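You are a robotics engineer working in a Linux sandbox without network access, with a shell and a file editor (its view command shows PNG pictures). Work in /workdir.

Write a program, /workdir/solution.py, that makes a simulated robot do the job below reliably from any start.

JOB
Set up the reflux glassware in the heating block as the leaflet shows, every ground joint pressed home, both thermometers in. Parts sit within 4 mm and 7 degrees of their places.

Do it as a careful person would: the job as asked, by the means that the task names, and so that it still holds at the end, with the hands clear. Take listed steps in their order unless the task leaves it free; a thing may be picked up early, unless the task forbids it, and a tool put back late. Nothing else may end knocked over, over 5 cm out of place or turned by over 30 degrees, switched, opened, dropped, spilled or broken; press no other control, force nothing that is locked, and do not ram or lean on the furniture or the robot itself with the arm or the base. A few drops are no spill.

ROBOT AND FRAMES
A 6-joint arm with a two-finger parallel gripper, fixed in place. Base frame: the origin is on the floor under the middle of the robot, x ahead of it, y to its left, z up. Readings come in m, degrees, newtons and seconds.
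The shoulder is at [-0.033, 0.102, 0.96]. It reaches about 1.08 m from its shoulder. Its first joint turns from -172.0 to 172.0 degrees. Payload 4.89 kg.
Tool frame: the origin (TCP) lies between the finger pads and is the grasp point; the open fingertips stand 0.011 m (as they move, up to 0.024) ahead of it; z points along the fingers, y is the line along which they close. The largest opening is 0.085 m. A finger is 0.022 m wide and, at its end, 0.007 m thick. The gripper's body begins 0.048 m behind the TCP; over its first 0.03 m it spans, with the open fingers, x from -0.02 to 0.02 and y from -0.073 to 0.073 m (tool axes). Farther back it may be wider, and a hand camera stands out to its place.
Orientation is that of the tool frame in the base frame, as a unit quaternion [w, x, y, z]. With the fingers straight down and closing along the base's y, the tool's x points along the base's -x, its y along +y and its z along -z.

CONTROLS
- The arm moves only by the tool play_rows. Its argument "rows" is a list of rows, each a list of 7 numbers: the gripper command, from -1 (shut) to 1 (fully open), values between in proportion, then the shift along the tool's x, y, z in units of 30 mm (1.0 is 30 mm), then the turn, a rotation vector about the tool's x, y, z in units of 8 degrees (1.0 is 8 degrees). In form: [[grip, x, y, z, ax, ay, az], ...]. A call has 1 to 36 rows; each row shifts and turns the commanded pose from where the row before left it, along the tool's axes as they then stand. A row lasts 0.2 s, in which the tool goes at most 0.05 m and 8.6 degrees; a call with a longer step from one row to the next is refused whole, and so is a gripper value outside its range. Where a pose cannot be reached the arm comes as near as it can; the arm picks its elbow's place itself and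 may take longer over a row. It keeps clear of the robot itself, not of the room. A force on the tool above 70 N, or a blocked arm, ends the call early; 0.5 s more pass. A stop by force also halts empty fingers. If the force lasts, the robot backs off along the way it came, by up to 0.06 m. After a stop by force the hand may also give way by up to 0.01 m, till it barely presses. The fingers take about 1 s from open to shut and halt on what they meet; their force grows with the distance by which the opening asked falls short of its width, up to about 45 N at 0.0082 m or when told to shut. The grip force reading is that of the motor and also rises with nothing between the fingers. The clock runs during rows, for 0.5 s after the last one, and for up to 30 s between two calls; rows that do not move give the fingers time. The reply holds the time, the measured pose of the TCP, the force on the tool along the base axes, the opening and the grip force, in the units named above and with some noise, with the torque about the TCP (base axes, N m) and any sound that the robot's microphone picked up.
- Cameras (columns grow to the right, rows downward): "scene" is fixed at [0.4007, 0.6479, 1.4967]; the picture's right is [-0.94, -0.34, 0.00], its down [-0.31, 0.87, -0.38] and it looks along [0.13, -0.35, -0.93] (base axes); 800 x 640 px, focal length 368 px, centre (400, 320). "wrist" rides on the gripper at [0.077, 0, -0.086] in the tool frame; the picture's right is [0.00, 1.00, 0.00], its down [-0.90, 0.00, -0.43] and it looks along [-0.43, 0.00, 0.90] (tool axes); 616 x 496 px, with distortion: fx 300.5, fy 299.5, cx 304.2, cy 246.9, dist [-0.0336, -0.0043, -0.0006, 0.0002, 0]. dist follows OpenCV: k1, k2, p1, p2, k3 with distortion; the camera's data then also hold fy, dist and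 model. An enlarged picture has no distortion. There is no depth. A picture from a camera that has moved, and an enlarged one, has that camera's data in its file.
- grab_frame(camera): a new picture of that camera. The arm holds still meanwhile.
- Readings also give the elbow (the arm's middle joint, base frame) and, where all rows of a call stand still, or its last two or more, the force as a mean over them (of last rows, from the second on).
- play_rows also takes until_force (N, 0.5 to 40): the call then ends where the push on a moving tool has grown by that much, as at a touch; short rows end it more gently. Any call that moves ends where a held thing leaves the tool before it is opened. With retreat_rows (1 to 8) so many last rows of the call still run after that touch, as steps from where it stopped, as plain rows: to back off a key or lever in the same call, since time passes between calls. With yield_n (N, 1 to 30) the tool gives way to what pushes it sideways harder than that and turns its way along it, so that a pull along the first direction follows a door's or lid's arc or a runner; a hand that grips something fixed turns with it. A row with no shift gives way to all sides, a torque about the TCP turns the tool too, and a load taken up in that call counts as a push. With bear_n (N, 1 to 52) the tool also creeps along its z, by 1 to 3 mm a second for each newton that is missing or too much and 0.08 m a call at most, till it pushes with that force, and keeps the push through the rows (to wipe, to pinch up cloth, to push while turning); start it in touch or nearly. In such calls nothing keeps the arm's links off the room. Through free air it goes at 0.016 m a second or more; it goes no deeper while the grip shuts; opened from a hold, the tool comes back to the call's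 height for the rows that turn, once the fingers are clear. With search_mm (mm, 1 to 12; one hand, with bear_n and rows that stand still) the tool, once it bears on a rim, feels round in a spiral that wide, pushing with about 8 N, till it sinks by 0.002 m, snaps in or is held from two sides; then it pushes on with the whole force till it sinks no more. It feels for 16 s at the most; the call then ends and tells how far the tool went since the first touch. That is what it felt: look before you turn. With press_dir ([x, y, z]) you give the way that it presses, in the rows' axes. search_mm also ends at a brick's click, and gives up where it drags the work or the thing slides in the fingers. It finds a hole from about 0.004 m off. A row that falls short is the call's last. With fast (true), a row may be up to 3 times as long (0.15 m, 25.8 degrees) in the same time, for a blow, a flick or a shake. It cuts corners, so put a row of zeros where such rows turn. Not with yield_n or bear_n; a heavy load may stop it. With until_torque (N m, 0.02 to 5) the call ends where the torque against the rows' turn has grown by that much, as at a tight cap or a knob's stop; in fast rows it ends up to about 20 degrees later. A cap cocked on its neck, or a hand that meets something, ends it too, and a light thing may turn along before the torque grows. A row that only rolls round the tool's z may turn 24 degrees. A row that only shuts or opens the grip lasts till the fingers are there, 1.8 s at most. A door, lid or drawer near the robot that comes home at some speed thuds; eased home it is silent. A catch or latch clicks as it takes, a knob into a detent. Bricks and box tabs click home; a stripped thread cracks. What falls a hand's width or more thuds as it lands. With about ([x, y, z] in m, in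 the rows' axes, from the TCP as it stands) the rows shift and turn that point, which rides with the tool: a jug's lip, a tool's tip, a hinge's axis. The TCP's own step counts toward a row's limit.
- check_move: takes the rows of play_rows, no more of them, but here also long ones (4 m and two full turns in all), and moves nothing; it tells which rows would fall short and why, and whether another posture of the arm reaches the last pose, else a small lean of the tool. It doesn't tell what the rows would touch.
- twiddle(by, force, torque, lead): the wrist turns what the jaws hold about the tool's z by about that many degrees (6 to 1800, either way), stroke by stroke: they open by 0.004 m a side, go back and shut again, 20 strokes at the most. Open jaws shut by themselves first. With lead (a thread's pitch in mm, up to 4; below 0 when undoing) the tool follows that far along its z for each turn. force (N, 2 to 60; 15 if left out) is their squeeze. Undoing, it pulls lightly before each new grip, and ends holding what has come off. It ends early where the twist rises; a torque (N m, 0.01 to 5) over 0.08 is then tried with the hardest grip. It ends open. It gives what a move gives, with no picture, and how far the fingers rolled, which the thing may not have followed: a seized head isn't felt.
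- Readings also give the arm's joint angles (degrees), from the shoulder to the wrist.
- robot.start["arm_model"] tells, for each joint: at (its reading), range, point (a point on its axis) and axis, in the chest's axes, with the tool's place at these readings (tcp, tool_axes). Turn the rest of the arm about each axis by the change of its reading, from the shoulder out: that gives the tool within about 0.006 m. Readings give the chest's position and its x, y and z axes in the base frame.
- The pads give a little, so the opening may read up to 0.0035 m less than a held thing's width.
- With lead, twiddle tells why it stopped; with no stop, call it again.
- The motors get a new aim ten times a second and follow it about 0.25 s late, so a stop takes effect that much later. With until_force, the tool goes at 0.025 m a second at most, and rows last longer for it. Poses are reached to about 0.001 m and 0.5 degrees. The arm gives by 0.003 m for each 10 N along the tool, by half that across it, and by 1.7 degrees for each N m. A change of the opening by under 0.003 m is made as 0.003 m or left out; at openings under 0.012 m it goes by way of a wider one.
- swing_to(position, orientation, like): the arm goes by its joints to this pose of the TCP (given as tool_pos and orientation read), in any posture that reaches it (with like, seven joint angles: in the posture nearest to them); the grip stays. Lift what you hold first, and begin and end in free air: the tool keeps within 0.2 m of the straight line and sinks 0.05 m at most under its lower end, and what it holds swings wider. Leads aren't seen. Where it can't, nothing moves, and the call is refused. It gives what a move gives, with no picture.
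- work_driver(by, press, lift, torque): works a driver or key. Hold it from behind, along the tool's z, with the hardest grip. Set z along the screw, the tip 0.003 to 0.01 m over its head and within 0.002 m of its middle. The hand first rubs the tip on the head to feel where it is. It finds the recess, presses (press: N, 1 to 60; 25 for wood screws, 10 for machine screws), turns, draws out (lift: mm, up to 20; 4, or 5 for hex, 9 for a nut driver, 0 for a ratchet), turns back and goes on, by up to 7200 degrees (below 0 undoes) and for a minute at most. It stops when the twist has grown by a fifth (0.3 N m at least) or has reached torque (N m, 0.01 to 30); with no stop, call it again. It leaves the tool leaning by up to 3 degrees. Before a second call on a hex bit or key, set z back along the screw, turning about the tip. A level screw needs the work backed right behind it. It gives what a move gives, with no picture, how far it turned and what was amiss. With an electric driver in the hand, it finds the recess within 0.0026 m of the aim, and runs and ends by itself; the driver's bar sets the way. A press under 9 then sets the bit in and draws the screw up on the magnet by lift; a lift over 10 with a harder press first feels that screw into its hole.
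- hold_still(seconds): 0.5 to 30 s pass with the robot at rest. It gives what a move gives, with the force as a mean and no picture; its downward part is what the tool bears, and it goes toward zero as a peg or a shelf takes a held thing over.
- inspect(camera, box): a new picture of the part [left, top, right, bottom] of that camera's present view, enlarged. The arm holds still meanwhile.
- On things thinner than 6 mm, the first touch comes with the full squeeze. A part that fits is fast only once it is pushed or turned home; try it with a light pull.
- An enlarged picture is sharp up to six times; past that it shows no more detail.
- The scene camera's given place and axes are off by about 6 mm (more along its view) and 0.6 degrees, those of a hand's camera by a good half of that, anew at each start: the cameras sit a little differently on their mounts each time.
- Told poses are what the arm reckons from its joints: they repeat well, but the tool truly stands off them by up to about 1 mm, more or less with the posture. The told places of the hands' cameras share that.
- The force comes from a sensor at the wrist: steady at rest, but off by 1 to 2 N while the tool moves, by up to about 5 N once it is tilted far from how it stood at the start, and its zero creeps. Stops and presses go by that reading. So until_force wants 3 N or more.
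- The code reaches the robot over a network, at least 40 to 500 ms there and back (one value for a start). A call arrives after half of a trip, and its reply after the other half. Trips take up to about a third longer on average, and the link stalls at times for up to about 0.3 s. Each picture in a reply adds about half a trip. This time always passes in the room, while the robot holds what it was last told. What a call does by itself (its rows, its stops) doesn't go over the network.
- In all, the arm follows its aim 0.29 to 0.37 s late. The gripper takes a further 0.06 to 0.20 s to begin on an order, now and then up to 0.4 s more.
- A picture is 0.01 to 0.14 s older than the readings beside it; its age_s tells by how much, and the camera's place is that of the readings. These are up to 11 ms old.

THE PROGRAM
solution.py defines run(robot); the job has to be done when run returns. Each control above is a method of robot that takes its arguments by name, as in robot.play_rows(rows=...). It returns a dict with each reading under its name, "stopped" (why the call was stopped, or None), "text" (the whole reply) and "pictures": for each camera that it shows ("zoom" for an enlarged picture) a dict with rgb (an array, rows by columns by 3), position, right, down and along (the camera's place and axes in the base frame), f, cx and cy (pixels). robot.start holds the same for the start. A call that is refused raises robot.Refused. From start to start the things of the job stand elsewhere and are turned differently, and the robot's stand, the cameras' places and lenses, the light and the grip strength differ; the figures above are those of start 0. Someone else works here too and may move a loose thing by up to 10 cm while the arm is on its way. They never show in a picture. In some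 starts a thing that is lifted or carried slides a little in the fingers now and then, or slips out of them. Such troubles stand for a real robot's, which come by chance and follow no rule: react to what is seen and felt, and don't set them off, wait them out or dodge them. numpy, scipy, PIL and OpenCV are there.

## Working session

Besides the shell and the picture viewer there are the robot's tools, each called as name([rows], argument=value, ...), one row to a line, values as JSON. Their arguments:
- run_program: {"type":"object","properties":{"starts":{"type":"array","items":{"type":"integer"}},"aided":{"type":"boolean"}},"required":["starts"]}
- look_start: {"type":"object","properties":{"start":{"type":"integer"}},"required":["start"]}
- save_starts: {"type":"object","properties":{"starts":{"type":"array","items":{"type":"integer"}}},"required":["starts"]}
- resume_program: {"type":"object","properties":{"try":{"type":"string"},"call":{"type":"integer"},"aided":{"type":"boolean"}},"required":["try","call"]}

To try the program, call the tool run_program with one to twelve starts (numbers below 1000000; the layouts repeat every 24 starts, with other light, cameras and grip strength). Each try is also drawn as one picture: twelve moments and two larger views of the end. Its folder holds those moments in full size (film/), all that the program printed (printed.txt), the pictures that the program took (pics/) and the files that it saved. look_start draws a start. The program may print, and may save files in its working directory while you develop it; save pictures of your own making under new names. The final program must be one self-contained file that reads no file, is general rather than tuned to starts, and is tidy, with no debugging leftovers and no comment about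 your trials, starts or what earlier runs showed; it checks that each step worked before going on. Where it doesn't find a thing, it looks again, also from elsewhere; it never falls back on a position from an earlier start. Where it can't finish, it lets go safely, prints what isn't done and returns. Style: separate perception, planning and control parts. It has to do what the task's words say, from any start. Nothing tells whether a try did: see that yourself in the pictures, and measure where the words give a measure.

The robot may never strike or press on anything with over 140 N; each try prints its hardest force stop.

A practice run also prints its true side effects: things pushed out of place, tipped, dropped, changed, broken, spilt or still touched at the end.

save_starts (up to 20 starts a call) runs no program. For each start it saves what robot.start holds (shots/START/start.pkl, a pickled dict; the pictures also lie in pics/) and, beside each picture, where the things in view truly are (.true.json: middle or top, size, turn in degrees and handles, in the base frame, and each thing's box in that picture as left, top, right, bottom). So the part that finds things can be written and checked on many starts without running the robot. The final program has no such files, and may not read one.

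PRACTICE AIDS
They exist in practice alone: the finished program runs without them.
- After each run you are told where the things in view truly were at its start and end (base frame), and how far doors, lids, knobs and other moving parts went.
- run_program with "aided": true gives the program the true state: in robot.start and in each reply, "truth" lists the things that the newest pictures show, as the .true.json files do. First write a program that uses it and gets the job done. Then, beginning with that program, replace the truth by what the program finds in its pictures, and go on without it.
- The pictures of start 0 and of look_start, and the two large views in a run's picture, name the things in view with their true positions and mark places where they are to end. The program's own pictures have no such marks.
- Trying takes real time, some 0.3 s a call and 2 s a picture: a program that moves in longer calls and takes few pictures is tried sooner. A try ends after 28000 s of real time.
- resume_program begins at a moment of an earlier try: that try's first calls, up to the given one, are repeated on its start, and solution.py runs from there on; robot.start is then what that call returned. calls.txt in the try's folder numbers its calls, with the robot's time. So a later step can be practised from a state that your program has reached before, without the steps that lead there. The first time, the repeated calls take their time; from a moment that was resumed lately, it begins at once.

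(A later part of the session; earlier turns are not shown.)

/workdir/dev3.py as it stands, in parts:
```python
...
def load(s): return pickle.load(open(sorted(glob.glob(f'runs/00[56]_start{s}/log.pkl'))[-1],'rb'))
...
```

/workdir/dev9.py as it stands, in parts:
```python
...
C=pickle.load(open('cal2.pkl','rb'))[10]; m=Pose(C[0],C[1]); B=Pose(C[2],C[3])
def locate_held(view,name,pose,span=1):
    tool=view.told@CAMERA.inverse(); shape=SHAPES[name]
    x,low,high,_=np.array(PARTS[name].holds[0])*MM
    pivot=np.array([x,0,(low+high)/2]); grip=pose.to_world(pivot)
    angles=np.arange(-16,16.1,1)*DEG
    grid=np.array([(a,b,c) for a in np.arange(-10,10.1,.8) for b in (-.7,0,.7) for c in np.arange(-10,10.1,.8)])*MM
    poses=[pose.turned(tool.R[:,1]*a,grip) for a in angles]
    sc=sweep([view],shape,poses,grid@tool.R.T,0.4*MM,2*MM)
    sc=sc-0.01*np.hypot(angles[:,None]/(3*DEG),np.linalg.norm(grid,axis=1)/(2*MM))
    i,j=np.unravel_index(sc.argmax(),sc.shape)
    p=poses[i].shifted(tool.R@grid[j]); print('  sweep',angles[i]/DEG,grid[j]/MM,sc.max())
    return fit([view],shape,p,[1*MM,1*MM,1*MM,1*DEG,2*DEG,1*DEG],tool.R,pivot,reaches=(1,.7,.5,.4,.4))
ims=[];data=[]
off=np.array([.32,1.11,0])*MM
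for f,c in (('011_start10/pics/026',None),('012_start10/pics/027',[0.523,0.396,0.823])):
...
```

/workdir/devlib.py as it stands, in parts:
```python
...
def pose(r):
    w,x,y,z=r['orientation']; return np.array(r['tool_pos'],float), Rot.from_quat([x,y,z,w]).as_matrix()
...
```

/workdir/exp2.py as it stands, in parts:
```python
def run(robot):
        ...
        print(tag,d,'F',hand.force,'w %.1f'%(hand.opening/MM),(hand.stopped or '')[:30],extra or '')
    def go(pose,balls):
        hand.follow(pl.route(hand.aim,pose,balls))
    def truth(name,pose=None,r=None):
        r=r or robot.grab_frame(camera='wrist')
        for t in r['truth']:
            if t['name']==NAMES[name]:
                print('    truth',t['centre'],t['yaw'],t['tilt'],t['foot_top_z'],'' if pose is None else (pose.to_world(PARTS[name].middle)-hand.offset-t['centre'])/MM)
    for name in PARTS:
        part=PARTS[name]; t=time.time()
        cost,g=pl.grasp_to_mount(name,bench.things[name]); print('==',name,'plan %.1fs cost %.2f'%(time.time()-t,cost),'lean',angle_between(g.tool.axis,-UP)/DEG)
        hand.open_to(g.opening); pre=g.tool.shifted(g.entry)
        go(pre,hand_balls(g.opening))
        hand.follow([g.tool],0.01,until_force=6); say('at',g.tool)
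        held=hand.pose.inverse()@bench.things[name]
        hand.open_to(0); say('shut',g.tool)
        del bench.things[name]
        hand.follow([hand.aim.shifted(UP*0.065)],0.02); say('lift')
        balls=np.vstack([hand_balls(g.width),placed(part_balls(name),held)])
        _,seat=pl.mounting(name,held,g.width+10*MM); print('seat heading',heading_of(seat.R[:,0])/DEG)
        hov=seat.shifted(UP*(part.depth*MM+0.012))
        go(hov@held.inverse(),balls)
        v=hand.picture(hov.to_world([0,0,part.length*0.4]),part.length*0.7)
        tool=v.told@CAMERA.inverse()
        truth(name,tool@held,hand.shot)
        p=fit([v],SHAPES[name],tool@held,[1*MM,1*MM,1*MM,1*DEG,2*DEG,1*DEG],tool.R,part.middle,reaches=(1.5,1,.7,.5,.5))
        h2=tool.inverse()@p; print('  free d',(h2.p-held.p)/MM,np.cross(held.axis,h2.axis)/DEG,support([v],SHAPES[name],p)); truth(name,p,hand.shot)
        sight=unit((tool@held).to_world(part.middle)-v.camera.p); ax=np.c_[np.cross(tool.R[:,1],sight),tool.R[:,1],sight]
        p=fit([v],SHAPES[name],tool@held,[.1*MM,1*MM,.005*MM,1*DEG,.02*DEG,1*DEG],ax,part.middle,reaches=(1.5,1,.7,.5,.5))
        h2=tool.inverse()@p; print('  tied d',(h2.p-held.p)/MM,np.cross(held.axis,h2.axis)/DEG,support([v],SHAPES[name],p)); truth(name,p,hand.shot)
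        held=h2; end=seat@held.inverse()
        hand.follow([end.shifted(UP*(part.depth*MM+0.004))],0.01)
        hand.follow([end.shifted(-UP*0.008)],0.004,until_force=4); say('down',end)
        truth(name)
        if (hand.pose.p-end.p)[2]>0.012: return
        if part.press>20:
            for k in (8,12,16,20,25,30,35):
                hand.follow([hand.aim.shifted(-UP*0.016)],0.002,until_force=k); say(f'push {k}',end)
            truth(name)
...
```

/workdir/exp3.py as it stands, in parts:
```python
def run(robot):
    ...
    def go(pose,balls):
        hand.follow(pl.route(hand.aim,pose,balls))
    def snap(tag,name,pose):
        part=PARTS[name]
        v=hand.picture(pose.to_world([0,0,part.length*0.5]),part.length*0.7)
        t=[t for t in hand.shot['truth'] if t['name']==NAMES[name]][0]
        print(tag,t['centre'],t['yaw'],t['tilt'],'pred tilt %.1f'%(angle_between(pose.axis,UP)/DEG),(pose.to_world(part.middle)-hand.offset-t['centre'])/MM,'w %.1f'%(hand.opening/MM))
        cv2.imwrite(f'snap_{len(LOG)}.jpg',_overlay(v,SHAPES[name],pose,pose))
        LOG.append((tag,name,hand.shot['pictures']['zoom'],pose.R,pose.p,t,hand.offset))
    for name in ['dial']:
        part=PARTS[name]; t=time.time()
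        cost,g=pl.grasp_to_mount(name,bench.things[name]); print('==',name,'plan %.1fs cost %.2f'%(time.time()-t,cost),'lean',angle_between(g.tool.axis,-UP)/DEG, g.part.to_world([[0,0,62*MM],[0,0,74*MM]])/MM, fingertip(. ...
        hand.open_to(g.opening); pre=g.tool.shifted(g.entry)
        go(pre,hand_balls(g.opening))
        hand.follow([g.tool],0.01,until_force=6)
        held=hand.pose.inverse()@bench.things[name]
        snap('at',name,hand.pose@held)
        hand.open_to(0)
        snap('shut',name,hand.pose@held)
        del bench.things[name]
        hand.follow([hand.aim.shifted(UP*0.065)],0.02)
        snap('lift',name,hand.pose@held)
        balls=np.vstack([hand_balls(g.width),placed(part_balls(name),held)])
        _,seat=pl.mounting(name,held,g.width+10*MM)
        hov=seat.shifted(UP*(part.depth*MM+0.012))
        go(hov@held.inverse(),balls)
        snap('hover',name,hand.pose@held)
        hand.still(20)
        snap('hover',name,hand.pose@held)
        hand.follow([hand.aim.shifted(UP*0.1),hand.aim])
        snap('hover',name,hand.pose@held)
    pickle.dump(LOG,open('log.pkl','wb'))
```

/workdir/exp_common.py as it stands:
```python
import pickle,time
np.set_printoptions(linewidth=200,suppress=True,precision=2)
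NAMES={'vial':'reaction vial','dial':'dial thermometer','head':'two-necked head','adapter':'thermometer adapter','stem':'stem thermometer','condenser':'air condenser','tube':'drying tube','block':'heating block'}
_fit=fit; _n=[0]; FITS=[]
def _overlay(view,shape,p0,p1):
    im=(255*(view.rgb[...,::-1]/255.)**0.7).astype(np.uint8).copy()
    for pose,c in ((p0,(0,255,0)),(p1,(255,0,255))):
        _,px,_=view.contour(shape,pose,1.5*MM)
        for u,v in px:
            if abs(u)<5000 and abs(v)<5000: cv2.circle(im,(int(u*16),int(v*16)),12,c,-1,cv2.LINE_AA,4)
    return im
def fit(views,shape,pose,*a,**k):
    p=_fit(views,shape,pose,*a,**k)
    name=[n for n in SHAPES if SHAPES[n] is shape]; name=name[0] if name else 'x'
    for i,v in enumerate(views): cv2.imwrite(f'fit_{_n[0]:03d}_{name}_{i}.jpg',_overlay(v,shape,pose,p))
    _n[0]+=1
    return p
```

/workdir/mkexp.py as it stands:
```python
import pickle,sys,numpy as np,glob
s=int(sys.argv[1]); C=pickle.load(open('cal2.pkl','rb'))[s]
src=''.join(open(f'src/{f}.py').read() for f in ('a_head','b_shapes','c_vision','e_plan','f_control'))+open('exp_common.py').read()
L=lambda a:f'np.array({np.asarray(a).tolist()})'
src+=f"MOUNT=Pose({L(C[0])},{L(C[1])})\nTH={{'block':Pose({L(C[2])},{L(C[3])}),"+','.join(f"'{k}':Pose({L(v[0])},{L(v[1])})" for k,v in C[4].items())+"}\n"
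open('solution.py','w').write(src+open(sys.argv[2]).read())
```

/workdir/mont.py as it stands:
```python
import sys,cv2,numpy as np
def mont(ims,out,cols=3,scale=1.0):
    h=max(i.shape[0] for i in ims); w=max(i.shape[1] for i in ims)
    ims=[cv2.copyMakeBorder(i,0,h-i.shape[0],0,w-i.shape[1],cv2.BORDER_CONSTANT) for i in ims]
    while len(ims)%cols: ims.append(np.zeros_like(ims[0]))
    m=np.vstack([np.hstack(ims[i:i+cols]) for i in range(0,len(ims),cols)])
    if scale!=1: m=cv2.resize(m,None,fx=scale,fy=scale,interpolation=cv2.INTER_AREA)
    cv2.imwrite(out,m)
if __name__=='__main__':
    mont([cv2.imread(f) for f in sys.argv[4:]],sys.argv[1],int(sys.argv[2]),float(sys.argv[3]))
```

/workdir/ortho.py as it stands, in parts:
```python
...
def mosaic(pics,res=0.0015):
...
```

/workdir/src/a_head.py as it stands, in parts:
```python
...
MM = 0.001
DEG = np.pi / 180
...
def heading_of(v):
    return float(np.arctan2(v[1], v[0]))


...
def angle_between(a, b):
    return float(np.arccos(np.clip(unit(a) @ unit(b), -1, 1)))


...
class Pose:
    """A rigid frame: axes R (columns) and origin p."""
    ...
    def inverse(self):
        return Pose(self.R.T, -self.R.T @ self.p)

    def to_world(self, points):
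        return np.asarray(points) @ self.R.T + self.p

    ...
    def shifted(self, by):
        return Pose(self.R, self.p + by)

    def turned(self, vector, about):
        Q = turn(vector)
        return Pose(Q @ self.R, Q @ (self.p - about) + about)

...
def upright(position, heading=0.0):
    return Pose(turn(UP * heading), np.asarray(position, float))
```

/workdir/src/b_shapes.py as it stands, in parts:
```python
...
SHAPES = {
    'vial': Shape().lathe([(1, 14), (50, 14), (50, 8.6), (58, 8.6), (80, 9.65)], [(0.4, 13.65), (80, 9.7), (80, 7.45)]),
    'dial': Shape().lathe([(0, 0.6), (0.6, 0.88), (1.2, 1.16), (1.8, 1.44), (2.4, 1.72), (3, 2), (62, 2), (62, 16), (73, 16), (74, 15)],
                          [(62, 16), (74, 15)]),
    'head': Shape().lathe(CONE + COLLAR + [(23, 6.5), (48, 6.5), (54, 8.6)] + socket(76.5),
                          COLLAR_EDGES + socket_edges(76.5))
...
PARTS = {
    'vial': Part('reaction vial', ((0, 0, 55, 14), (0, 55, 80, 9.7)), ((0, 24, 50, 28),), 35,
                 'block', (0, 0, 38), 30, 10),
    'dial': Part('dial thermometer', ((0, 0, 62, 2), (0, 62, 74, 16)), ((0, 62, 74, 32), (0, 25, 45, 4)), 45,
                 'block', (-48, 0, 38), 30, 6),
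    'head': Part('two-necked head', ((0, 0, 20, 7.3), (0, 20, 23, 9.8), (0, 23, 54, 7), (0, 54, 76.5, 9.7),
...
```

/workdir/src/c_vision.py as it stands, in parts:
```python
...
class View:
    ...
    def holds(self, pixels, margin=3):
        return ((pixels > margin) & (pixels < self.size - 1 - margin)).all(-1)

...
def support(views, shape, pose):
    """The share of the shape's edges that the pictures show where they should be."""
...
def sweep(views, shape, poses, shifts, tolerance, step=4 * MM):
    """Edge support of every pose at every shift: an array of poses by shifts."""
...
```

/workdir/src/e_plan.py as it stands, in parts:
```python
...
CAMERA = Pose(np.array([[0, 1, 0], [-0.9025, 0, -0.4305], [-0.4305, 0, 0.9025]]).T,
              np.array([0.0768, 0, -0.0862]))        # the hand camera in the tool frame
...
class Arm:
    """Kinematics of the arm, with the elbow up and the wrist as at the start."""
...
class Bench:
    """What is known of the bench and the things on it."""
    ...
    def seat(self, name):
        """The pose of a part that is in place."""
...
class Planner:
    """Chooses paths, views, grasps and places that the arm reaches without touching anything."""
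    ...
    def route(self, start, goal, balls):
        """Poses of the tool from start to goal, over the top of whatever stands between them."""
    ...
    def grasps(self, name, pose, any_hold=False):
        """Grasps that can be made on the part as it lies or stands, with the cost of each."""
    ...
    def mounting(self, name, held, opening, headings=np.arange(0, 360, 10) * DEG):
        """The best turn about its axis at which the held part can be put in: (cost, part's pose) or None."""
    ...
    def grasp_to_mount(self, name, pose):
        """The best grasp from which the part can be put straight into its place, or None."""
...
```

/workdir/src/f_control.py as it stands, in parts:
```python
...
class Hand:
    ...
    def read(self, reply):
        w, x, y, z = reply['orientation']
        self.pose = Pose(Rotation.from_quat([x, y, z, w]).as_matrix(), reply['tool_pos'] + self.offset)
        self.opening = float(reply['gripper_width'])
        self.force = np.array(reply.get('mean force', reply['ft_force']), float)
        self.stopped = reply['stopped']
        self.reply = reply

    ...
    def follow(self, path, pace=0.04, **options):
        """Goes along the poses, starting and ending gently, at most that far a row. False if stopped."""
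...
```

View /workdir/v/a.png

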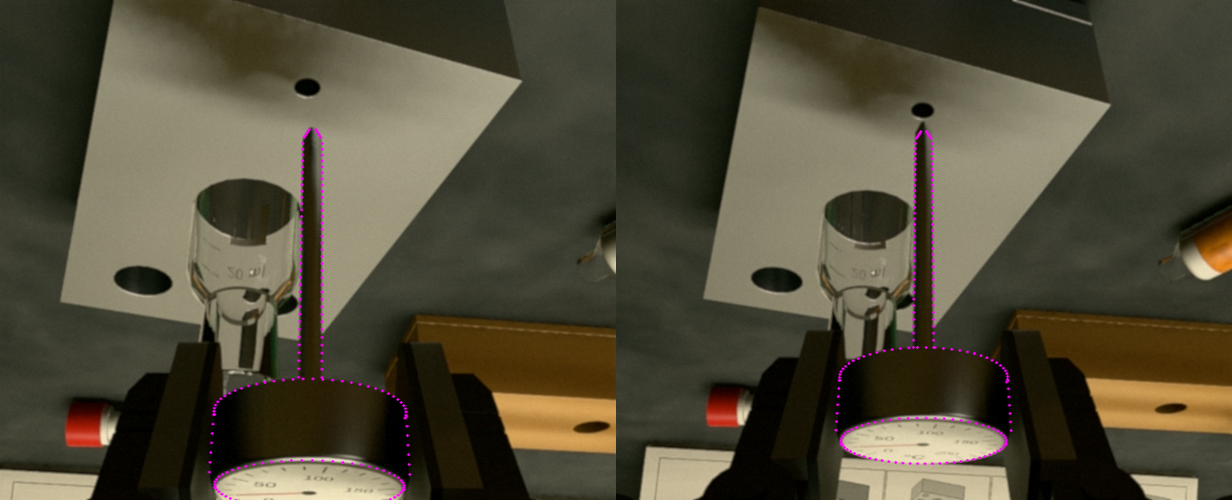

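```bash
cd /workdir && python - <<'E'
s=open('exp3.py').read()
s=s.replace("    for name in ['dial']:","    bench.things['vial']=bench.seat('vial')\n    for name in ['dial']:")
s=s.replace("        go(hov@held.inverse(),balls)\n","""        path=pl.route(hand.aim,hov@held.inverse(),balls); n=len(path)
        for k in range(4):
            hand.follow(path[k*n//4:(k+1)*n//4]); snap('way',name,hand.pose@held)
""")
open('exp3.py','w').write(s)
E
python mkexp.py 10 exp3.py
```

```text
(no output)
```

run_program(starts=[10], aided=true)

```text
start 10: the program ran to its end; ended at 34 s after 21 calls; force stops 0; side effects: dial thermometer is still touched; picture: runs/014_start10/film.png
truly, at the start (base frame, m): heating block middle [0.558, 0.432, 0.759], turned 45.0 degrees; reaction vial middle [0.67, 0.63, 0.78], turned 85.0 degrees; stem thermometer middle [0.822, 0.387, 0.831], turned -48.0 degrees; dial thermometer middle [0.663, 0.528, 0.75], turned 29.0 degrees; two-necked head middle [0.775, 0.299, 0.749], turned 146.0 degrees; thermometer adapter middle [0.733, 0.594, 0.751], turned 150.0 degrees; air condenser middle [0.459, 0.674, 0.811], turned -34.0 degrees; drying tube middle [0.451, 0.531, 0.75], turned 27.0 degrees; glassware stand middle [0.504, 0.643, 0.757], turned -34.0 degrees
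truly, at the end (base frame, m): heating block middle [0.558, 0.432, 0.759], turned 45.0 degrees; reaction vial middle [0.67, 0.63, 0.78], turned 85.0 degrees; stem thermometer middle [0.822, 0.387, 0.831], turned -48.0 degrees; dial thermometer middle [0.523, 0.397, 0.827], turned 145.0 degrees; two-necked head middle [0.775, 0.299, 0.749], turned 146.0 degrees; thermometer adapter middle [0.733, 0.594, 0.751], turned 150.0 degrees; air condenser middle [0.459, 0.674, 0.811], turned -34.0 degrees; drying tube middle [0.451, 0.531, 0.75], turned 27.0 degrees; glassware stand middle [0.504, 0.643, 0.757], turned -34.0 degrees; glassware stand middle [0.808, 0.404, 0.765], turned -48.0 degrees
== dial plan 1.2s cost 0.18 lean 45.0 [[-0.3  -0.   15.72]
 [-6.45 -0.    5.41]] 0.023615951386392803
at [0.663, 0.528, 0.75] 29.0 77 pred tilt 75.8 [ 0.51 -0.65 -0.64] w 46.4
shut [0.664, 0.528, 0.75] 29.0 77 pred tilt 75.8 [-0.49 -0.65 -0.44] w 31.1
lift [0.663, 0.528, 0.815] 29.0 77 pred tilt 75.8 [ 0.21 -0.54 -0.06] w 31.1
way [0.63, 0.501, 0.847] 53.0 65 pred tilt 63.5 [ 0.52 -0.01 -0.69] w 31.1
way [0.589, 0.463, 0.877] 93.0 42 pred tilt 41.3 [0.27 0.41 0.42] w 31.1
way [0.546, 0.42, 0.904] 131.0 15 pred tilt 14.4 [0.58 0.48 0.67] w 31.1
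way [0.523, 0.397, 0.827] 145.0 1 pred tilt 0.1 [0.86 0.54 0.71] w 31.1
hover [0.523, 0.397, 0.828] 145.0 1 pred tilt 0.1 [ 0.86  0.54 -0.29] w 31.1
hover [0.523, 0.397, 0.828] 145.0 1 pred tilt 0.2 [ 0.79  0.72 -0.17] w 31.1
hover [0.523, 0.397, 0.827] 145.0 1 pred tilt 0.2 [0.9  0.65 0.26] w 31.1
```

```bash
cd /workdir && python - <<'E'
s=open('exp2.py').read()
a=s.index("        p=fit([v],SHAPES[name],tool@held,[1*MM"); b=s.index("        held=h2; end")
s=s[:a]+"""        LOG.append((name,hand.shot['pictures']['zoom'],(tool@held).R,(tool@held).p,[t for t in hand.shot['truth'] if t['name']==NAMES[name]],hand.offset)); pickle.dump(LOG,open('log.pkl','wb'))
        p=locate_held(v,name,tool@held)
        h2=tool.inverse()@p; print('  d',(h2.p-held.p)/MM,np.cross(held.axis,h2.axis)/DEG,support([v],SHAPES[name],p)); truth(name,p,hand.shot)
"""+s[b:]
s=s.replace("for name in PARTS:","LOG=[]\n    bench.things['dial']=bench.things['dial']\n    for name in ['vial','head','adapter','stem','condenser','tube']:")
s=s.replace("_,seat=pl.mounting(name,held,g.width+10*MM)","_,seat=pl.mounting(name,held,g.width+10*MM)")
s='''
def locate_held(view,name,pose,span=1):
    tool=view.told@CAMERA.inverse(); shape=SHAPES[name]
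    x,low,high,_=np.array(PARTS[name].holds[0])*MM
    pivot=np.array([x,0,(low+high)/2]); grip=pose.to_world(pivot)
    angles=np.arange(-12,12.1,1)*DEG
    grid=np.array([(a,b,c) for a in np.arange(-8,8.1,.8) for b in (-.7,0,.7) for c in np.arange(-8,8.1,.8)])*MM
    poses=[pose.turned(tool.R[:,1]*a,grip) for a in angles]
    sc=sweep([view],shape,poses,grid@tool.R.T,0.4*MM,2*MM)
    sc=sc-0.02*np.hypot(angles[:,None]/(3*DEG),np.linalg.norm(grid,axis=1)/(2*MM))
    i,j=np.unravel_index(sc.argmax(),sc.shape)
    p=poses[i].shifted(tool.R@grid[j]); print('  sweep',angles[i]/DEG,grid[j]/MM,sc.max())
    return fit([view],shape,p,[.1*MM,1*MM,.1*MM,1*DEG,.2*DEG,1*DEG],tool.R,pivot,reaches=(1,.7,.5,.4,.4))
'''+s
open('exp2.py','w').write(s)
E
python mkexp.py 10 exp2.py
```

```text
(no output)
```

run_program(starts=[10], aided=true)

```text
start 10: the program crashed; ended at 25 s after 13 calls; force stops 0; side effects: none; picture: runs/015_start10/film.png
truly, at the start (base frame, m): heating block middle [0.558, 0.432, 0.759], turned 45.0 degrees; reaction vial middle [0.67, 0.63, 0.78], turned 85.0 degrees; stem thermometer middle [0.822, 0.387, 0.831], turned -48.0 degrees; dial thermometer middle [0.663, 0.528, 0.75], turned 29.0 degrees; two-necked head middle [0.775, 0.299, 0.749], turned 146.0 degrees; thermometer adapter middle [0.733, 0.594, 0.751], turned 150.0 degrees; air condenser middle [0.459, 0.674, 0.811], turned -34.0 degrees; drying tube middle [0.451, 0.531, 0.75], turned 27.0 degrees; glassware stand middle [0.504, 0.643, 0.757], turned -34.0 degrees
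truly, at the end (base frame, m): heating block middle [0.558, 0.432, 0.759], turned 45.0 degrees; reaction vial middle [0.558, 0.431, 0.788], turned 129.0 degrees; stem thermometer middle [0.822, 0.387, 0.831], turned -48.0 degrees; dial thermometer middle [0.663, 0.528, 0.75], turned 29.0 degrees; two-necked head middle [0.775, 0.299, 0.749], turned 146.0 degrees; thermometer adapter middle [0.733, 0.594, 0.751], turned 150.0 degrees; air condenser middle [0.459, 0.674, 0.811], turned -34.0 degrees; drying tube middle [0.451, 0.531, 0.75], turned 27.0 degrees; glassware stand middle [0.504, 0.643, 0.757], turned -34.0 degrees; glassware stand middle [0.808, 0.404, 0.765], turned -48.0 degrees; leaflet middle [0.744, 0.839, 0.873], turned -37.0 degrees
== vial plan 0.6s cost 0.18 lean 0.20383239372902012
at [ 0.21  0.03 -0.2 ] [-0.04 -0.06 -0.08] F [0.3 0.  0.2] w 41.6  
shut [ 0.21  0.03 -0.  ] [-0.04 -0.06 -0.08] F [0.26 0.06 0.42] w 27.5  
lift  F [ 0.2  0.2 -0.4] w 27.5  
seat heading 44.51752399524243
    truth [0.558, 0.432, 0.83] 129.0 0 [0.79, 0.87] [ 0.15 -0.25  0.4 ]
  sweep -1.0 [-0.8 -0.7  0.8] 0.6511475496842165
  d [-1.04 -0.49  0.79] [-0.49 -0.38  0.  ] 0.6842675525370392
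    truth [0.558, 0.432, 0.83] 129.0 0 [0.79, 0.87] [ 0.99  0.52 -0.4 ]
down [ 0.43  0.3  -0.53] [0.05 0.23 0.22] F [-0.2  0.8  1.3] w 27.5 stopped in row 13: the force o 
    truth [0.558, 0.431, 0.788] 129.0 0 [0.748, 0.828] 
open  F [-0.17  0.31  0.5 ] w 39.6  
    truth [0.558, 0.431, 0.788] 129.0 0 [0.748, 0.828] [0.15 0.67 0.52]
Traceback (most recent call last):
  File "solution.py", line 981, in run
    cost,g=pl.grasp_to_mount(name,bench.things[name]); print('==',name,'plan %.1fs cost %.2f'%(time.time()-t,cost),'lean',angle_between(g.tool.axis,-UP)/DEG)
    ^^^^^^
TypeError: cannot unpack non-iterable NoneType object
```

```bash
cd /workdir && cat > dev10.py <<'E'
from dev3 import *
import json
exec(open('src/e_plan.py').read())
CAL=pickle.load(open('cal2.pkl','rb'))
def truths(s):
    log,tr=load(s); out={}
    for l in log:
        for t in l[4] or []:
            out[(t['name'],tuple(np.round(t['centre'],2)))]=t
    return list(out.values())
def bench_of(s):
    C=CAL[s]; th={'block':Pose(C[2],C[3]),**{k:Pose(*v) for k,v in C[4].items()}}
    for t in truths(s):
        if t['name']=='glassware stand': th['low rack' if t['centre'][2]<0.76 else 'high rack']=upright([*t['centre'][:2],0.74],t['yaw']*DEG)
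        if t['name']=='leaflet': th['leaflet']=upright([*t['centre'][:2],0.74],t['yaw']*DEG)
    return Bench(0.74,th)
if __name__=='__main__':
  for s in range(12):
    st=pickle.load(open(f'shots/{s}/start.pkl','rb')); b=bench_of(s); pl=Planner(Arm(st),b); row=f'{s:2d} {len(b.things)} r={np.hypot(*b.things["block"].p[:2]):.2f} '
    for n in PARTS:
        t=time.time(); G=pl.grasps(n,b.things[n]); r=pl.grasp_to_mount(n,b.things[n])
        row+=f'| {n[:4]} {len(G):3d} '+('  NONE   ' if r is None else f'{r[0]:4.1f} {angle_between(r[1].part.axis,[0,0,-1])/DEG:3.0f}d')
        b.things[n]=b.seat(n)
    print(row)
E
python dev10.py
```

```text
 0 11 r=0.67 | vial 144  0.0   0d| dial  92  1.0  46d| head  60  0.4  38d| adap  59  1.5  53d| stem 108  0.1   0d| cond 117  0.0   0d| tube  32  1.4  52d
 1 11 r=0.76 | vial 124  0.0   0d| dial  57  2.1  17d| head   0   NONE   | adap  70  2.3  54d| stem  90  0.6   0d| cond  94  0.4   0d| tube  40  3.6  54d
 2 11 r=0.77 | vial 148  0.0   0d| dial  31   NONE   | head  71  1.1  38d| adap  82  0.4  38d| stem 126  0.0   0d| cond  98  0.3   0d| tube  72  0.3  39d
 3 11 r=0.69 | vial 160  0.0   0d| dial  80  0.0  32d| head  79  0.8  38d| adap  76  0.1  38d| stem  92  0.5   0d| cond 103  0.1   0d| tube  49  0.3  38d
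 4 11 r=0.88 | vial 142  0.0   0d| dial  43  3.5  47d| head  62  3.1  45d| adap  25  4.7  60d| stem 157  0.0   0d| cond  60  0.8  12d| tube  57  0.8  38d
 5 11 r=0.76 | vial 161  0.0   0d| dial  75  7.1  62d| head  65  1.3  45d| adap  79  0.0  38d| stem 102  0.2   0d| cond 134  0.0   0d| tube  42  4.1  53d
 6 11 r=0.75 | vial 134  0.0   0d| dial  26  5.7  47d| head  38   NONE   | adap  35   NONE   | stem 136  0.0   0d| cond 144  0.0   0d| tube  58  4.1  60d
 7 11 r=0.90 | vial 121  0.0   0d| dial  93  0.0  32d| head  54  1.0  37d| adap  61  0.6  39d| stem 104  0.8  12d| cond 121  0.8  12d| tube  71  0.5  38d
 8 11 r=0.68 | vial 161  0.0   0d| dial  51   NONE   | head  49  1.3  38d| adap  43  3.1  60d| stem 126  0.0   0d| cond  90  0.3   0d| tube  48  0.7  45d
 9 11 r=0.82 | vial  91  0.5   0d| dial  25  5.6  61d| head  40  2.4  53d| adap  31   NONE   | stem 138  0.0   0d| cond 134  0.0   0d| tube  54  1.4  45d
10 11 r=0.71 | vial 101  0.2   0d| dial  82  0.2  39d| head  41   NONE   | adap  39  4.8  60d| stem 105  0.1   0d| cond 140  0.0   0d| tube  57  3.7  39d
11 11 r=0.71 | vial  85  0.7   0d| dial  98  0.6  40d| head  52  0.7  38d| adap  46  2.2  60d| stem  48  1.2  12d| cond 135  0.0   0d| tube  32  3.0  61d
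```

```bash
cd /workdir && python - <<'E'
s=open('mkexp.py').read()
s=s.replace("open('solution.py'","""import dev10
for k,v in dev10.bench_of(s).things.items():
    if k not in C[4] and k!='block': src+=f"TH['{k}']=Pose({L(v.R)},{L(v.p)})\\n"
open('solution.py'""")
open('mkexp.py','w').write(s)
E
python mkexp.py 3 exp2.py
```

```text
(no output)
```

run_program(starts=[3], aided=true)

```text
start 3: the program ran to its end; ended at 187 s after 85 calls; force stops 0; side effects: condenser is still touched; picture: runs/016_start3/film.png
truly, at the start (base frame, m): heating block middle [0.467, 0.508, 0.759], turned 12.0 degrees; reaction vial middle [0.614, 0.288, 0.78], turned -63.0 degrees; stem thermometer middle [0.861, 0.387, 0.831], turned -56.0 degrees; dial thermometer middle [0.838, 0.195, 0.75], turned -53.0 degrees; two-necked head middle [0.701, 0.23, 0.749], turned -162.0 degrees; thermometer adapter middle [0.539, 0.414, 0.751], turned 68.0 degrees; air condenser middle [0.447, 0.78, 0.811], turned -58.0 degrees; drying tube middle [0.736, 0.537, 0.75], turned -126.0 degrees
truly, at the end (base frame, m): heating block middle [0.467, 0.508, 0.759], turned 12.0 degrees; reaction vial middle [0.466, 0.508, 0.788], turned -59.0 degrees; stem thermometer middle [0.467, 0.508, 0.862], turned -30.0 degrees; dial thermometer middle [0.838, 0.195, 0.75], turned -53.0 degrees; two-necked head middle [0.487, 0.505, 0.849], turned -7.0 degrees; thermometer adapter middle [0.467, 0.508, 0.885], turned 100.0 degrees; air condenser middle [0.507, 0.517, 0.948], turned -36.0 degrees; drying tube middle [0.736, 0.537, 0.75], turned -126.0 degrees; glassware stand middle [0.476, 0.733, 0.757], turned -58.0 degrees; leaflet middle [0.776, 0.792,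 0.873], turned -57.0 degrees; glassware stand middle [0.85, 0.405, 0.765], turned -56.0 degrees
 in row 5: the force on 
push 12 [0.38 0.63 1.22] [-0.08 -0.25  0.09] F [-0.5  0.1  3.1] w 22.0 stopped in row 6: the force on 
push 16 [-0.12  0.53  0.02] [-0.08 -0.25  0.09] F [-0.2  0.3  0.8] w 22.0 stopped in row 7: the force on {'heard': 'snap'}
push 20 [0.88 0.43 0.12] [ 0.17 -0.12  0.14] F [-0.9 -0.7  3.2] w 22.0 stopped in row 8: the force on 
push 25 [ 0.38  1.23 -3.68] [-0.4  -0.59  0.21] F [ 0.2 -0.4  3.3] w 22.0 stopped in row 12: the force o 
push 30 [  0.78   1.93 -12.28] [-0.88 -0.95  0.31] F [-0.4 -1.1 23.3] w 21.6  
push 35 [  0.58   2.33 -27.68] [-0.99 -0.91  0.22] F [-1.3  0.6 23.9] w 17.5  
    truth [0.468, 0.506, 0.884] 102.0 1 [0.864, 0.905] 
pull [  0.68   1.43 -27.28] [-0.63 -0.87  0.21] F [-0.4  1.6 10.7] w 17.5  
    truth [0.468, 0.505, 0.885] 102.0 1 [0.864, 0.905] 
push [  0.88   1.63 -27.18] [-0.65 -0.67  0.31] F [ 0.3 -0.1  4. ] w 17.5 stopped in row 4: the force on 
open  F [-0.15  0.02  2.32] w 33.5  
    truth [0.467, 0.508, 0.885] 102.0 0 [0.865, 0.905] [-1.23 -0.42 -0.77]
== stem plan 0.9s cost 0.52 lean 1.523665613452964
at [ 0.43 -0.55 -1.1 ] [0.42 0.22 0.  ] F [-0.3  0.1  0.8] w 27.6  
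shut [ 0.33 -0.45 -0.9 ] [-0.06 -0.1  -0.  ] F [-0.49 -0.17  1.16] w 14.0  
lift  F [-0.3  0.3 -0.6] w 14.0  
seat heading 12.354310188387164
    truth [0.467, 0.508, 1.006] -43.0 1 [0.918, 1.093] [-0.7  -0.95 -2.1 ]
  sweep -1.0 [-0.  0. -0.] 0.7451369698842366
  d [-1.26 -0.27 -0.15] [ 0.21 -0.5   0.  ] 0.7783191734496386
    truth [0.467, 0.508, 1.006] -43.0 1 [0.918, 1.093] [-0.54 -1.43 -1.98]
down [ 0.35 -1.34  0.84] [0.21 0.08 0.15] F [-0.7  0.2  1.1] w 14.0 stopped in row 36: the force o 
    truth [0.466, 0.508, 0.862] -44.0 1 [0.775, 0.95] 
open  F [-0.57  0.22  0.32] w 26.4  
    truth [0.466, 0.507, 0.862] -44.0 0 [0.775, 0.95] [-0.21  0.59 -2.27]
== condenser plan 0.7s cost 0.14 lean 0.18827181134691506
at [ 0.66 -0.71 -0.13] [-0.03  0.07 -0.18] F [-0.7  0.8  0.5] w 40.4  
shut [ 0.66 -0.71  0.07] [-0.03  0.07 -0.18] F [-0.65  0.64  0.88] w 25.2  
lift  F [-0.7 -0.7 -0.9] w 25.2  
seat heading 22.354310188387164
    truth [0.507, 0.516, 0.96] -36.0 1 [0.902, 1.017] [-0.01 -0.2  -0.4 ]
  sweep -3.0 [-0.  -0.7 -0.8] 0.6769457692352339
  d [-3.27  0.01 -0.8 ] [-0.25 -2.71  0.  ] 0.7031010641162903
    truth [0.507, 0.516, 0.96] -36.0 1 [0.902, 1.017] [ 0.41 -0.63  0.33]
down [ 1.    0.25 20.32] [-0.09  0.14  0.14] F [-0.9  0.4 -0.5] w 25.2 stopped in row 4: the force on 
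    truth [0.507, 0.517, 0.948] -36.0 2 [0.889, 1.006]
```

```bash
cd /workdir && head -48 runs/016_start3/printed.txt; python mont.py v/a.png 3 0.9 runs/016_start3/fit_*.jpg
```

```text
== vial plan 2.0s cost 0.00 lean 0.4336878787354513
at [0.38 0.1  0.1 ] [-0.06 -0.08  0.03] F [-0.4  0.3 -0.1] w 42.0  
shut [0.38 0.1  0.3 ] [-0.06 -0.08  0.03] F [-0.24  0.36  0.22] w 27.9  
lift  F [-0.3 -0.3 -1.3] w 27.9  
seat heading 22.354310188387164
    truth [0.466, 0.509, 0.829] -40.0 0 [0.789, 0.869] [-0.74 -0.89  1.19]
  sweep -2.0 [ 1.6  0.  -0.8] 0.6281456136962129
  d [ 0.86  0.35 -0.6 ] [-0.38 -1.36 -0.  ] 0.7114040700170141
    truth [0.466, 0.509, 0.829] -40.0 0 [0.789, 0.869] [0.03 0.74 1.77]
down [0.19 0.17 9.35] [-0.04 -0.08  0.27] F [ 0.   0.2 -0.6] w 27.9 stopped in row 10: the force o 
    truth [0.466, 0.507, 0.796] -40.0 1 [0.756, 0.836] 
open  F [-0.07  0.01 -0.39] w 39.6  
    truth [0.467, 0.508, 0.788] -39.0 0 [0.748, 0.828] [-1.26 -0.43 -0.04]
== head plan 0.7s cost 0.84 lean 51.99999999999999
at [-0.14 -0.97 -0.05] [ 0.1   0.13 -0.17] F [ 0.1 -0.4  1. ] w 32.8  
shut [-0.14 -0.97  0.05] [ 0.1   0.13 -0.17] F [ 0.1  -0.55  1.24] w 18.9  
lift  F [ 0.6 -0.7  1.1] w 18.9  
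seat heading 12.354310188387164
    truth [0.486, 0.511, 0.88] 13.0 1 [0.838, 0.921] [0.02 0.5  0.19]
  sweep 0.0 [-0.   0.7  0.8] 0.3421163706534061
  d [0.07 0.8  0.79] [-0.1   0.08  0.08] 0.35457811860286464
    truth [0.486, 0.511, 0.88] 13.0 1 [0.838, 0.921] [ 0.74  0.49 -0.44]
down [0.47 0.46 1.18] [ 0.2  -0.32  0.22] F [-0.6  0.4  2.6] w 18.9 stopped in row 10: the force o 
    truth [0.487, 0.512, 0.85] 12.0 0 [0.809, 0.892] 
push 8 [0.37 0.66 1.08] [-0.16 -0.02  0.19] F [ 0.1 -0.2  3. ] w 18.9 stopped in row 5: the force on 
push 12 [-0.13  0.86  0.98] [-0.27 -0.27  0.28] F [-0.4  0.1  3.2] w 18.9 stopped in row 6: the force on 
push 16 [ 0.07  0.96 -0.02] [-0.13 -0.34 -0.21] F [-0.1  0.3  0.2] w 18.9 stopped in row 7: the force on {'heard': 'snap'}
push 20 [ 0.17  0.76 -0.32] [-0.22 -0.21 -0.09] F [-0.2 -0.2  2.8] w 18.9 stopped in row 8: the force on 
push 25 [ 0.17  1.16 -5.22] [-0.65 -0.52 -0.08] F [-0.4 -0.6  2.4] w 18.5 stopped in row 12: the force o 
push 30 [  0.87   2.46 -12.42] [-1.21 -0.81 -0.  ] F [-1.3 -0.4 24.3] w 17.9  
push 35 [  1.57   4.76 -21.72] [-1.42 -1.52  0.24] F [-1.6  1.2 39.6] w 16.0  
    truth [0.49, 0.507, 0.848] -1.0 2 [0.807, 0.89] 
pull [  1.37   3.96 -21.92] [-0.92 -1.19  0.06] F [-0.4  3.1 23.3] w 15.6  
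    truth [0.49, 0.505, 0.849] -2.0 2 [0.807, 0.891] 
push [  1.37   4.16 -21.62] [-0.92 -1.19  0.06] F [0.2 0.3 4.1] w 15.6 stopped in row 4: the force on 
open  F [0.17 0.27 2.6 ] w 31.6  
    truth [0.487, 0.507, 0.849] -3.0 0 [0.808, 0.89] [-0.63  5.08 -0.01]
== adapter plan 0.7s cost 0.12 lean 51.99999999999999
at [ 0.06 -0.17  0.25] [-0.21 -0.03 -0.26] F [ 2.3 -2.2 -0.8] w 36.4  
shut [ 0.16 -0.17  0.25] [-0.37  0.04  0.23] F [ 2.31 -1.96 -0.85] w 22.0  
lift  F [ 2.2 -1.6 -1.7] w 22.0  
seat heading 12.354310188387164
    truth [0.466, 0.507, 0.915] 103.0 1 [0.895, 0.935] [-0.69 -0.03  1.55]
  sweep 0.0 [-0.   0.   2.4] 0.5571007022857666
  d [0.18 0.51 2.24] [-0.65  0.15  0.52] 0.7391296467506644
    truth [0.466, 0.507, 0.915] 103.0 1 [0.895, 0.935] [-0.19 -1.26 -0.33]
down [ 0.28 -0.07  1.52] [0.15 0.03 0.09] F [-0.8  0.   2.2] w 22.0 stopped in row 10: the force o 
    truth [0.466, 0.508, 0.886] 103.0 0 [0.866, 0.906] 
```

View /workdir/v/a.png

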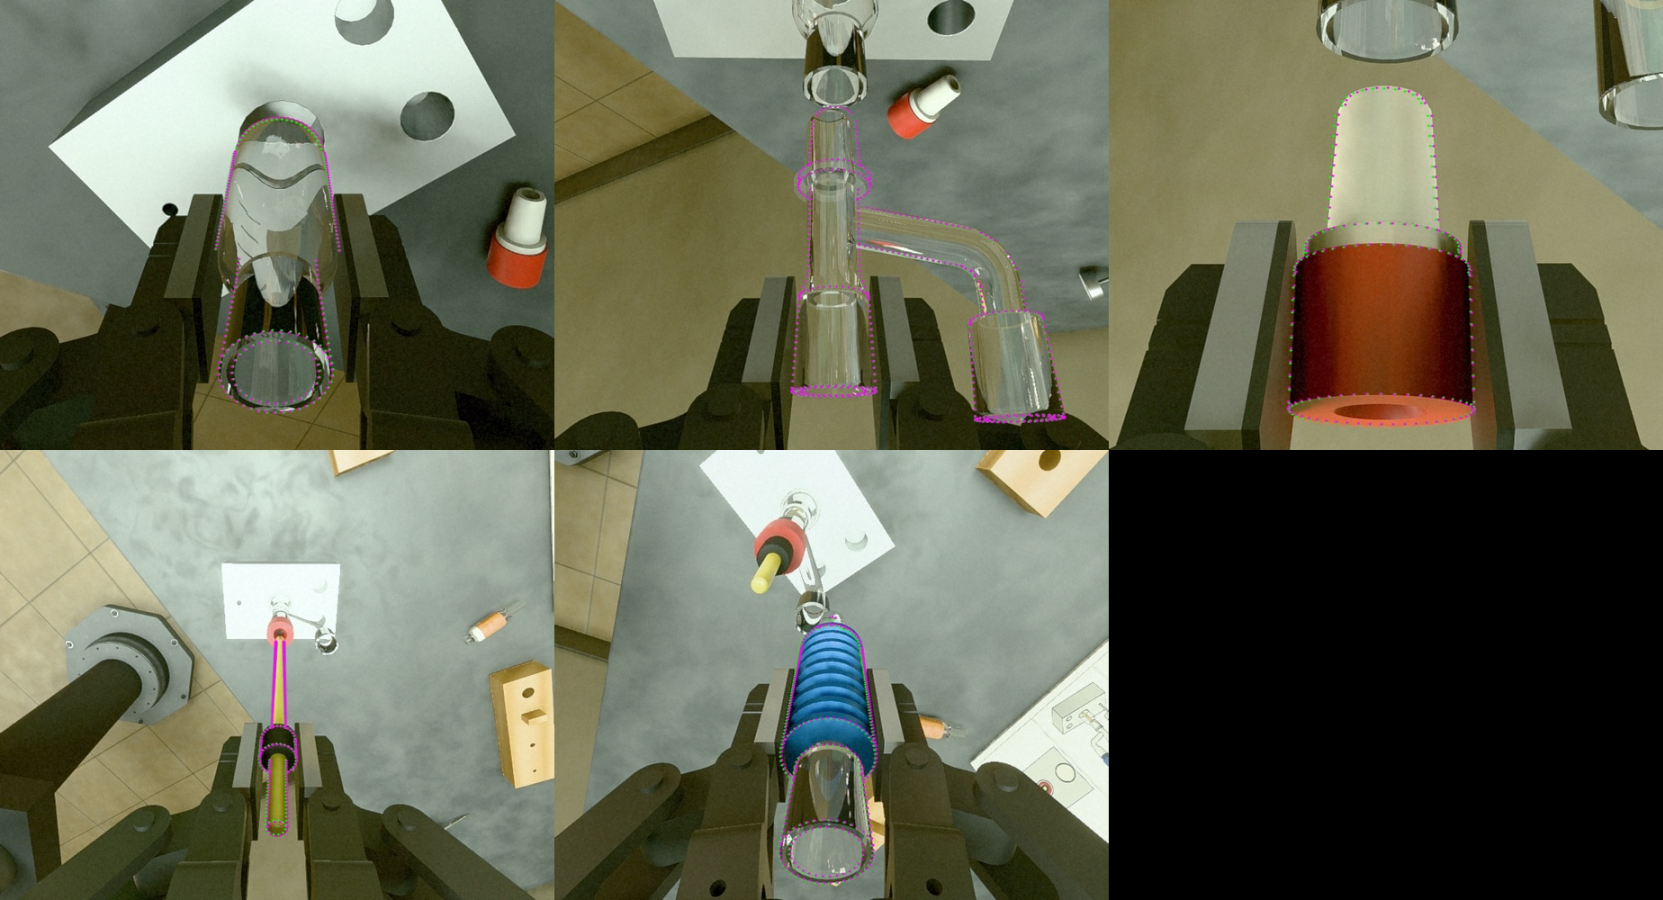

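```bash
cd /workdir && cat ortho.py; cat > dev11.py <<'E'
from dev10 import *
ims=[]
for s in (0,5,8):
    log,tr=load(s)
    ims+=[l[3]['rgb'][...,::-1] for l in log if l[0]=='survey']
mont(ims,'v/a.png',8,0.4)
E
python dev11.py
```

```text
import numpy as np,cv2,pickle,glob,sys
from mont import mont
def proj(p,X):
    v=X-p['position']; z=v@p['along']
    return np.stack([p['cx']+p['f']*(v@p['right'])/z,p['cy']+p['f']*(v@p['down'])/z],-1)
def mosaic(pics,res=0.0015):
    s=np.arange(0.62,-0.72,-res); d=np.arange(1.2,0.48,-res)
    S,D=np.meshgrid(s,d); X=np.stack([(D-S)/2**.5,(D+S)/2**.5,0*S+0.745],-1)
    out=np.zeros(S.shape+(3,),np.uint8); bw=np.zeros(S.shape)
    for p in pics:
        uv=proj(p,X).astype(np.float32); h,w=p['rgb'].shape[:2]
        wt=np.minimum(np.minimum(uv[...,0],w-1-uv[...,0]),np.minimum(uv[...,1],h-1-uv[...,1]))
        im=cv2.remap(cv2.GaussianBlur(p['rgb'],(0,0),0.8),uv[...,0],uv[...,1],cv2.INTER_LINEAR)
        m=wt>bw; out[m]=im[m]; bw[m]=wt[m]
    return out[...,::-1]
if __name__=='__main__':
    ims=[]
    for s in range(12):
        log,tr=pickle.load(open(sorted(glob.glob(f'runs/00[56]_start{s}/log.pkl'))[-1],'rb'))
        m=mosaic([l[3] for l in log if l[0]=='survey']).copy(); cv2.putText(m,str(s),(10,30),0,1,(255,255,255),2); ims.append(m)
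    mont(ims[:6],'v/a.png',2); mont(ims[6:],'v/b.png',2)
```

View /workdir/v/a.png

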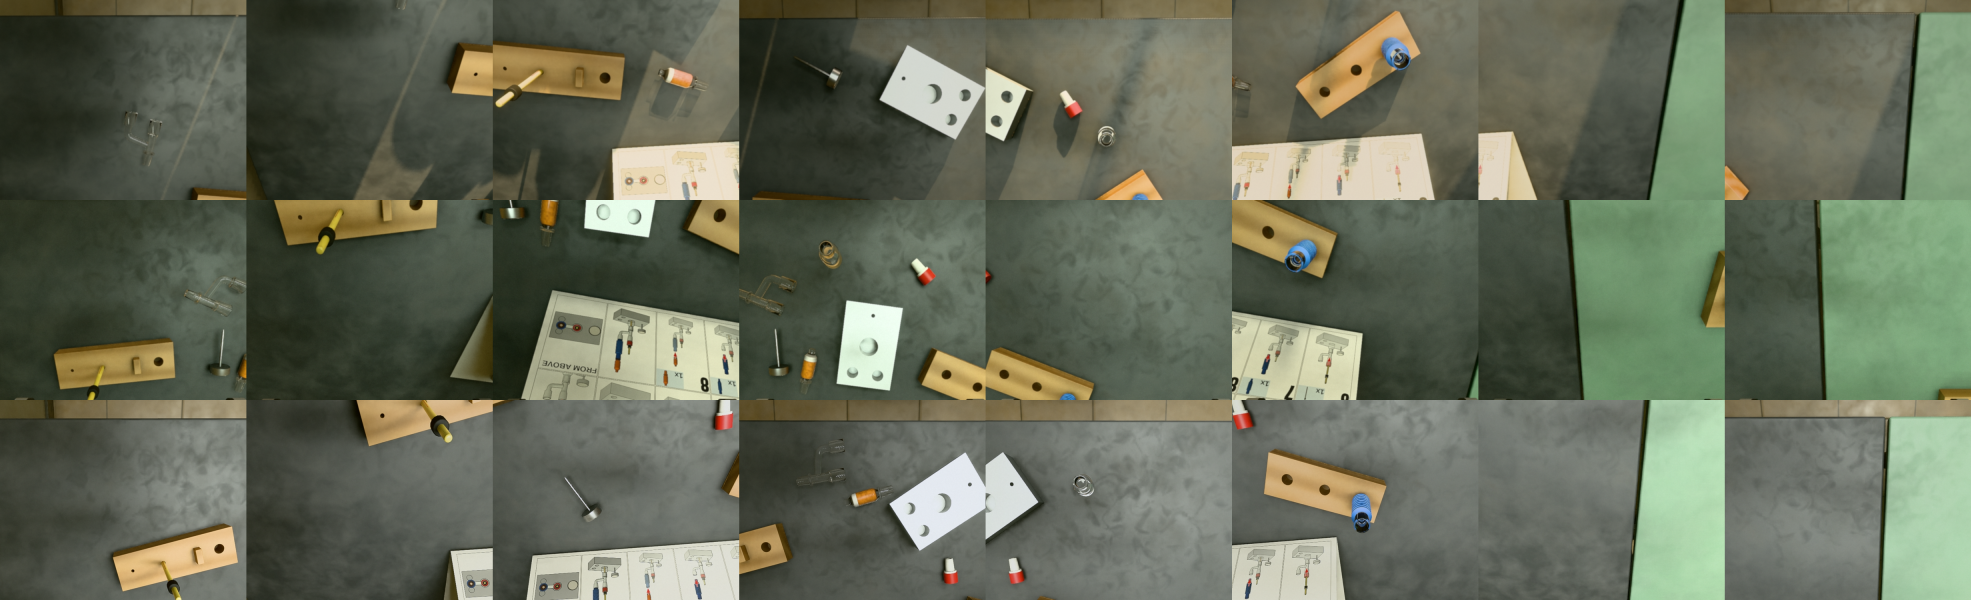

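```bash
cd /workdir && cat > dev11.py <<'E'
from dev10 import *
from ortho import mosaic
ims=[]
for s in (0,1,2,4,6,7,9,11):
    log,tr=load(s); m=mosaic([l[3] for l in log if l[0]=='survey'],0.003)
    seen=m.max(2)>0
    L=np.log(cv2.GaussianBlur(m[...,::-1].astype(np.float32),(0,0),1)+4)
    c=np.dstack([L[...,0]-L[...,2],L[...,1]-(L[...,0]+L[...,2])/2]); c-=np.median(c[seen],0)
    ok=(np.abs(c[...,0])<0.25)&(np.abs(c[...,1])<0.06)&seen
    vis=np.dstack([128+0*c[...,0],128+c[...,1]*800,128+c[...,0]*200]).clip(0,255).astype(np.uint8)
    a=m.copy(); a[~ok]=a[~ok]//2+np.array([100,0,100],np.uint8)
    ims+=[a,vis]
    b=bench_of(s); print(s,{k:(round((v.p[0]+v.p[1])/2**.5,2),round((v.p[1]-v.p[0])/2**.5,2)) for k,v in b.things.items() if k in('leaflet','head','high rack','dial','low rack')},round(heading_of(b.things['leaflet'].R[:,0])/DEG))
mont(ims,'v/a.png',4,1)
E
python dev11.py
```

```text
0 {'head': (np.float64(0.79), np.float64(-0.41)), 'dial': (np.float64(0.62), np.float64(-0.25)), 'high rack': (np.float64(0.87), np.float64(-0.23)), 'leaflet': (np.float64(1.09), np.float64(0.06)), 'low rack': (np.float64(0.87), np.float64(0.15))} -41
1 {'head': (np.float64(0.82), np.float64(-0.2)), 'dial': (np.float64(0.76), np.float64(-0.4)), 'high rack': (np.float64(0.89), np.float64(-0.29)), 'leaflet': (np.float64(1.14), np.float64(-0.01)), 'low rack': (np.float64(0.89), np.float64(0.19))} -33
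2 {'head': (np.float64(0.69), np.float64(0.01)), 'dial': (np.float64(0.8), np.float64(-0.5)), 'high rack': (np.float64(0.8), np.float64(-0.32)), 'leaflet': (np.float64(1.1), np.float64(-0.14)), 'low rack': (np.float64(0.88), np.float64(0.12))} -34
4 {'head': (np.float64(0.61), np.float64(-0.03)), 'dial': (np.float64(0.9), np.float64(-0.07)), 'high rack': (np.float64(0.69), np.float64(-0.24)), 'leaflet': (np.float64(1.1), np.float64(-0.06)), 'low rack': (np.float64(0.9), np.float64(0.21))} -50
6 {'head': (np.float64(0.87), np.float64(-0.06)), 'dial': (np.float64(0.87), np.float64(-0.5)), 'high rack': (np.float64(0.73), np.float64(-0.4)), 'leaflet': (np.float64(1.14), np.float64(-0.29)), 'low rack': (np.float64(0.83), np.float64(0.06))} -64
7 {'head': (np.float64(0.79), np.float64(-0.17)), 'dial': (np.float64(0.74), np.float64(-0.25)), 'high rack': (np.float64(0.85), np.float64(-0.37)), 'leaflet': (np.float64(1.14), np.float64(-0.25)), 'low rack': (np.float64(0.86), np.float64(0.14))} -49
9 {'head': (np.float64(0.73), np.float64(-0.24)), 'dial': (np.float64(0.84), np.float64(-0.28)), 'high rack': (np.float64(0.78), np.float64(-0.18)), 'leaflet': (np.float64(1.13), np.float64(-0.06)), 'low rack': (np.float64(0.79), np.float64(0.22))} -52
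11 {'head': (np.float64(0.68), np.float64(-0.15)), 'dial': (np.float64(0.74), np.float64(-0.3)), 'high rack': (np.float64(0.88), np.float64(-0.45)), 'leaflet': (np.float64(1.04), np.float64(-0.24)), 'low rack': (np.float64(0.79), np.float64(0.11))} -49
```

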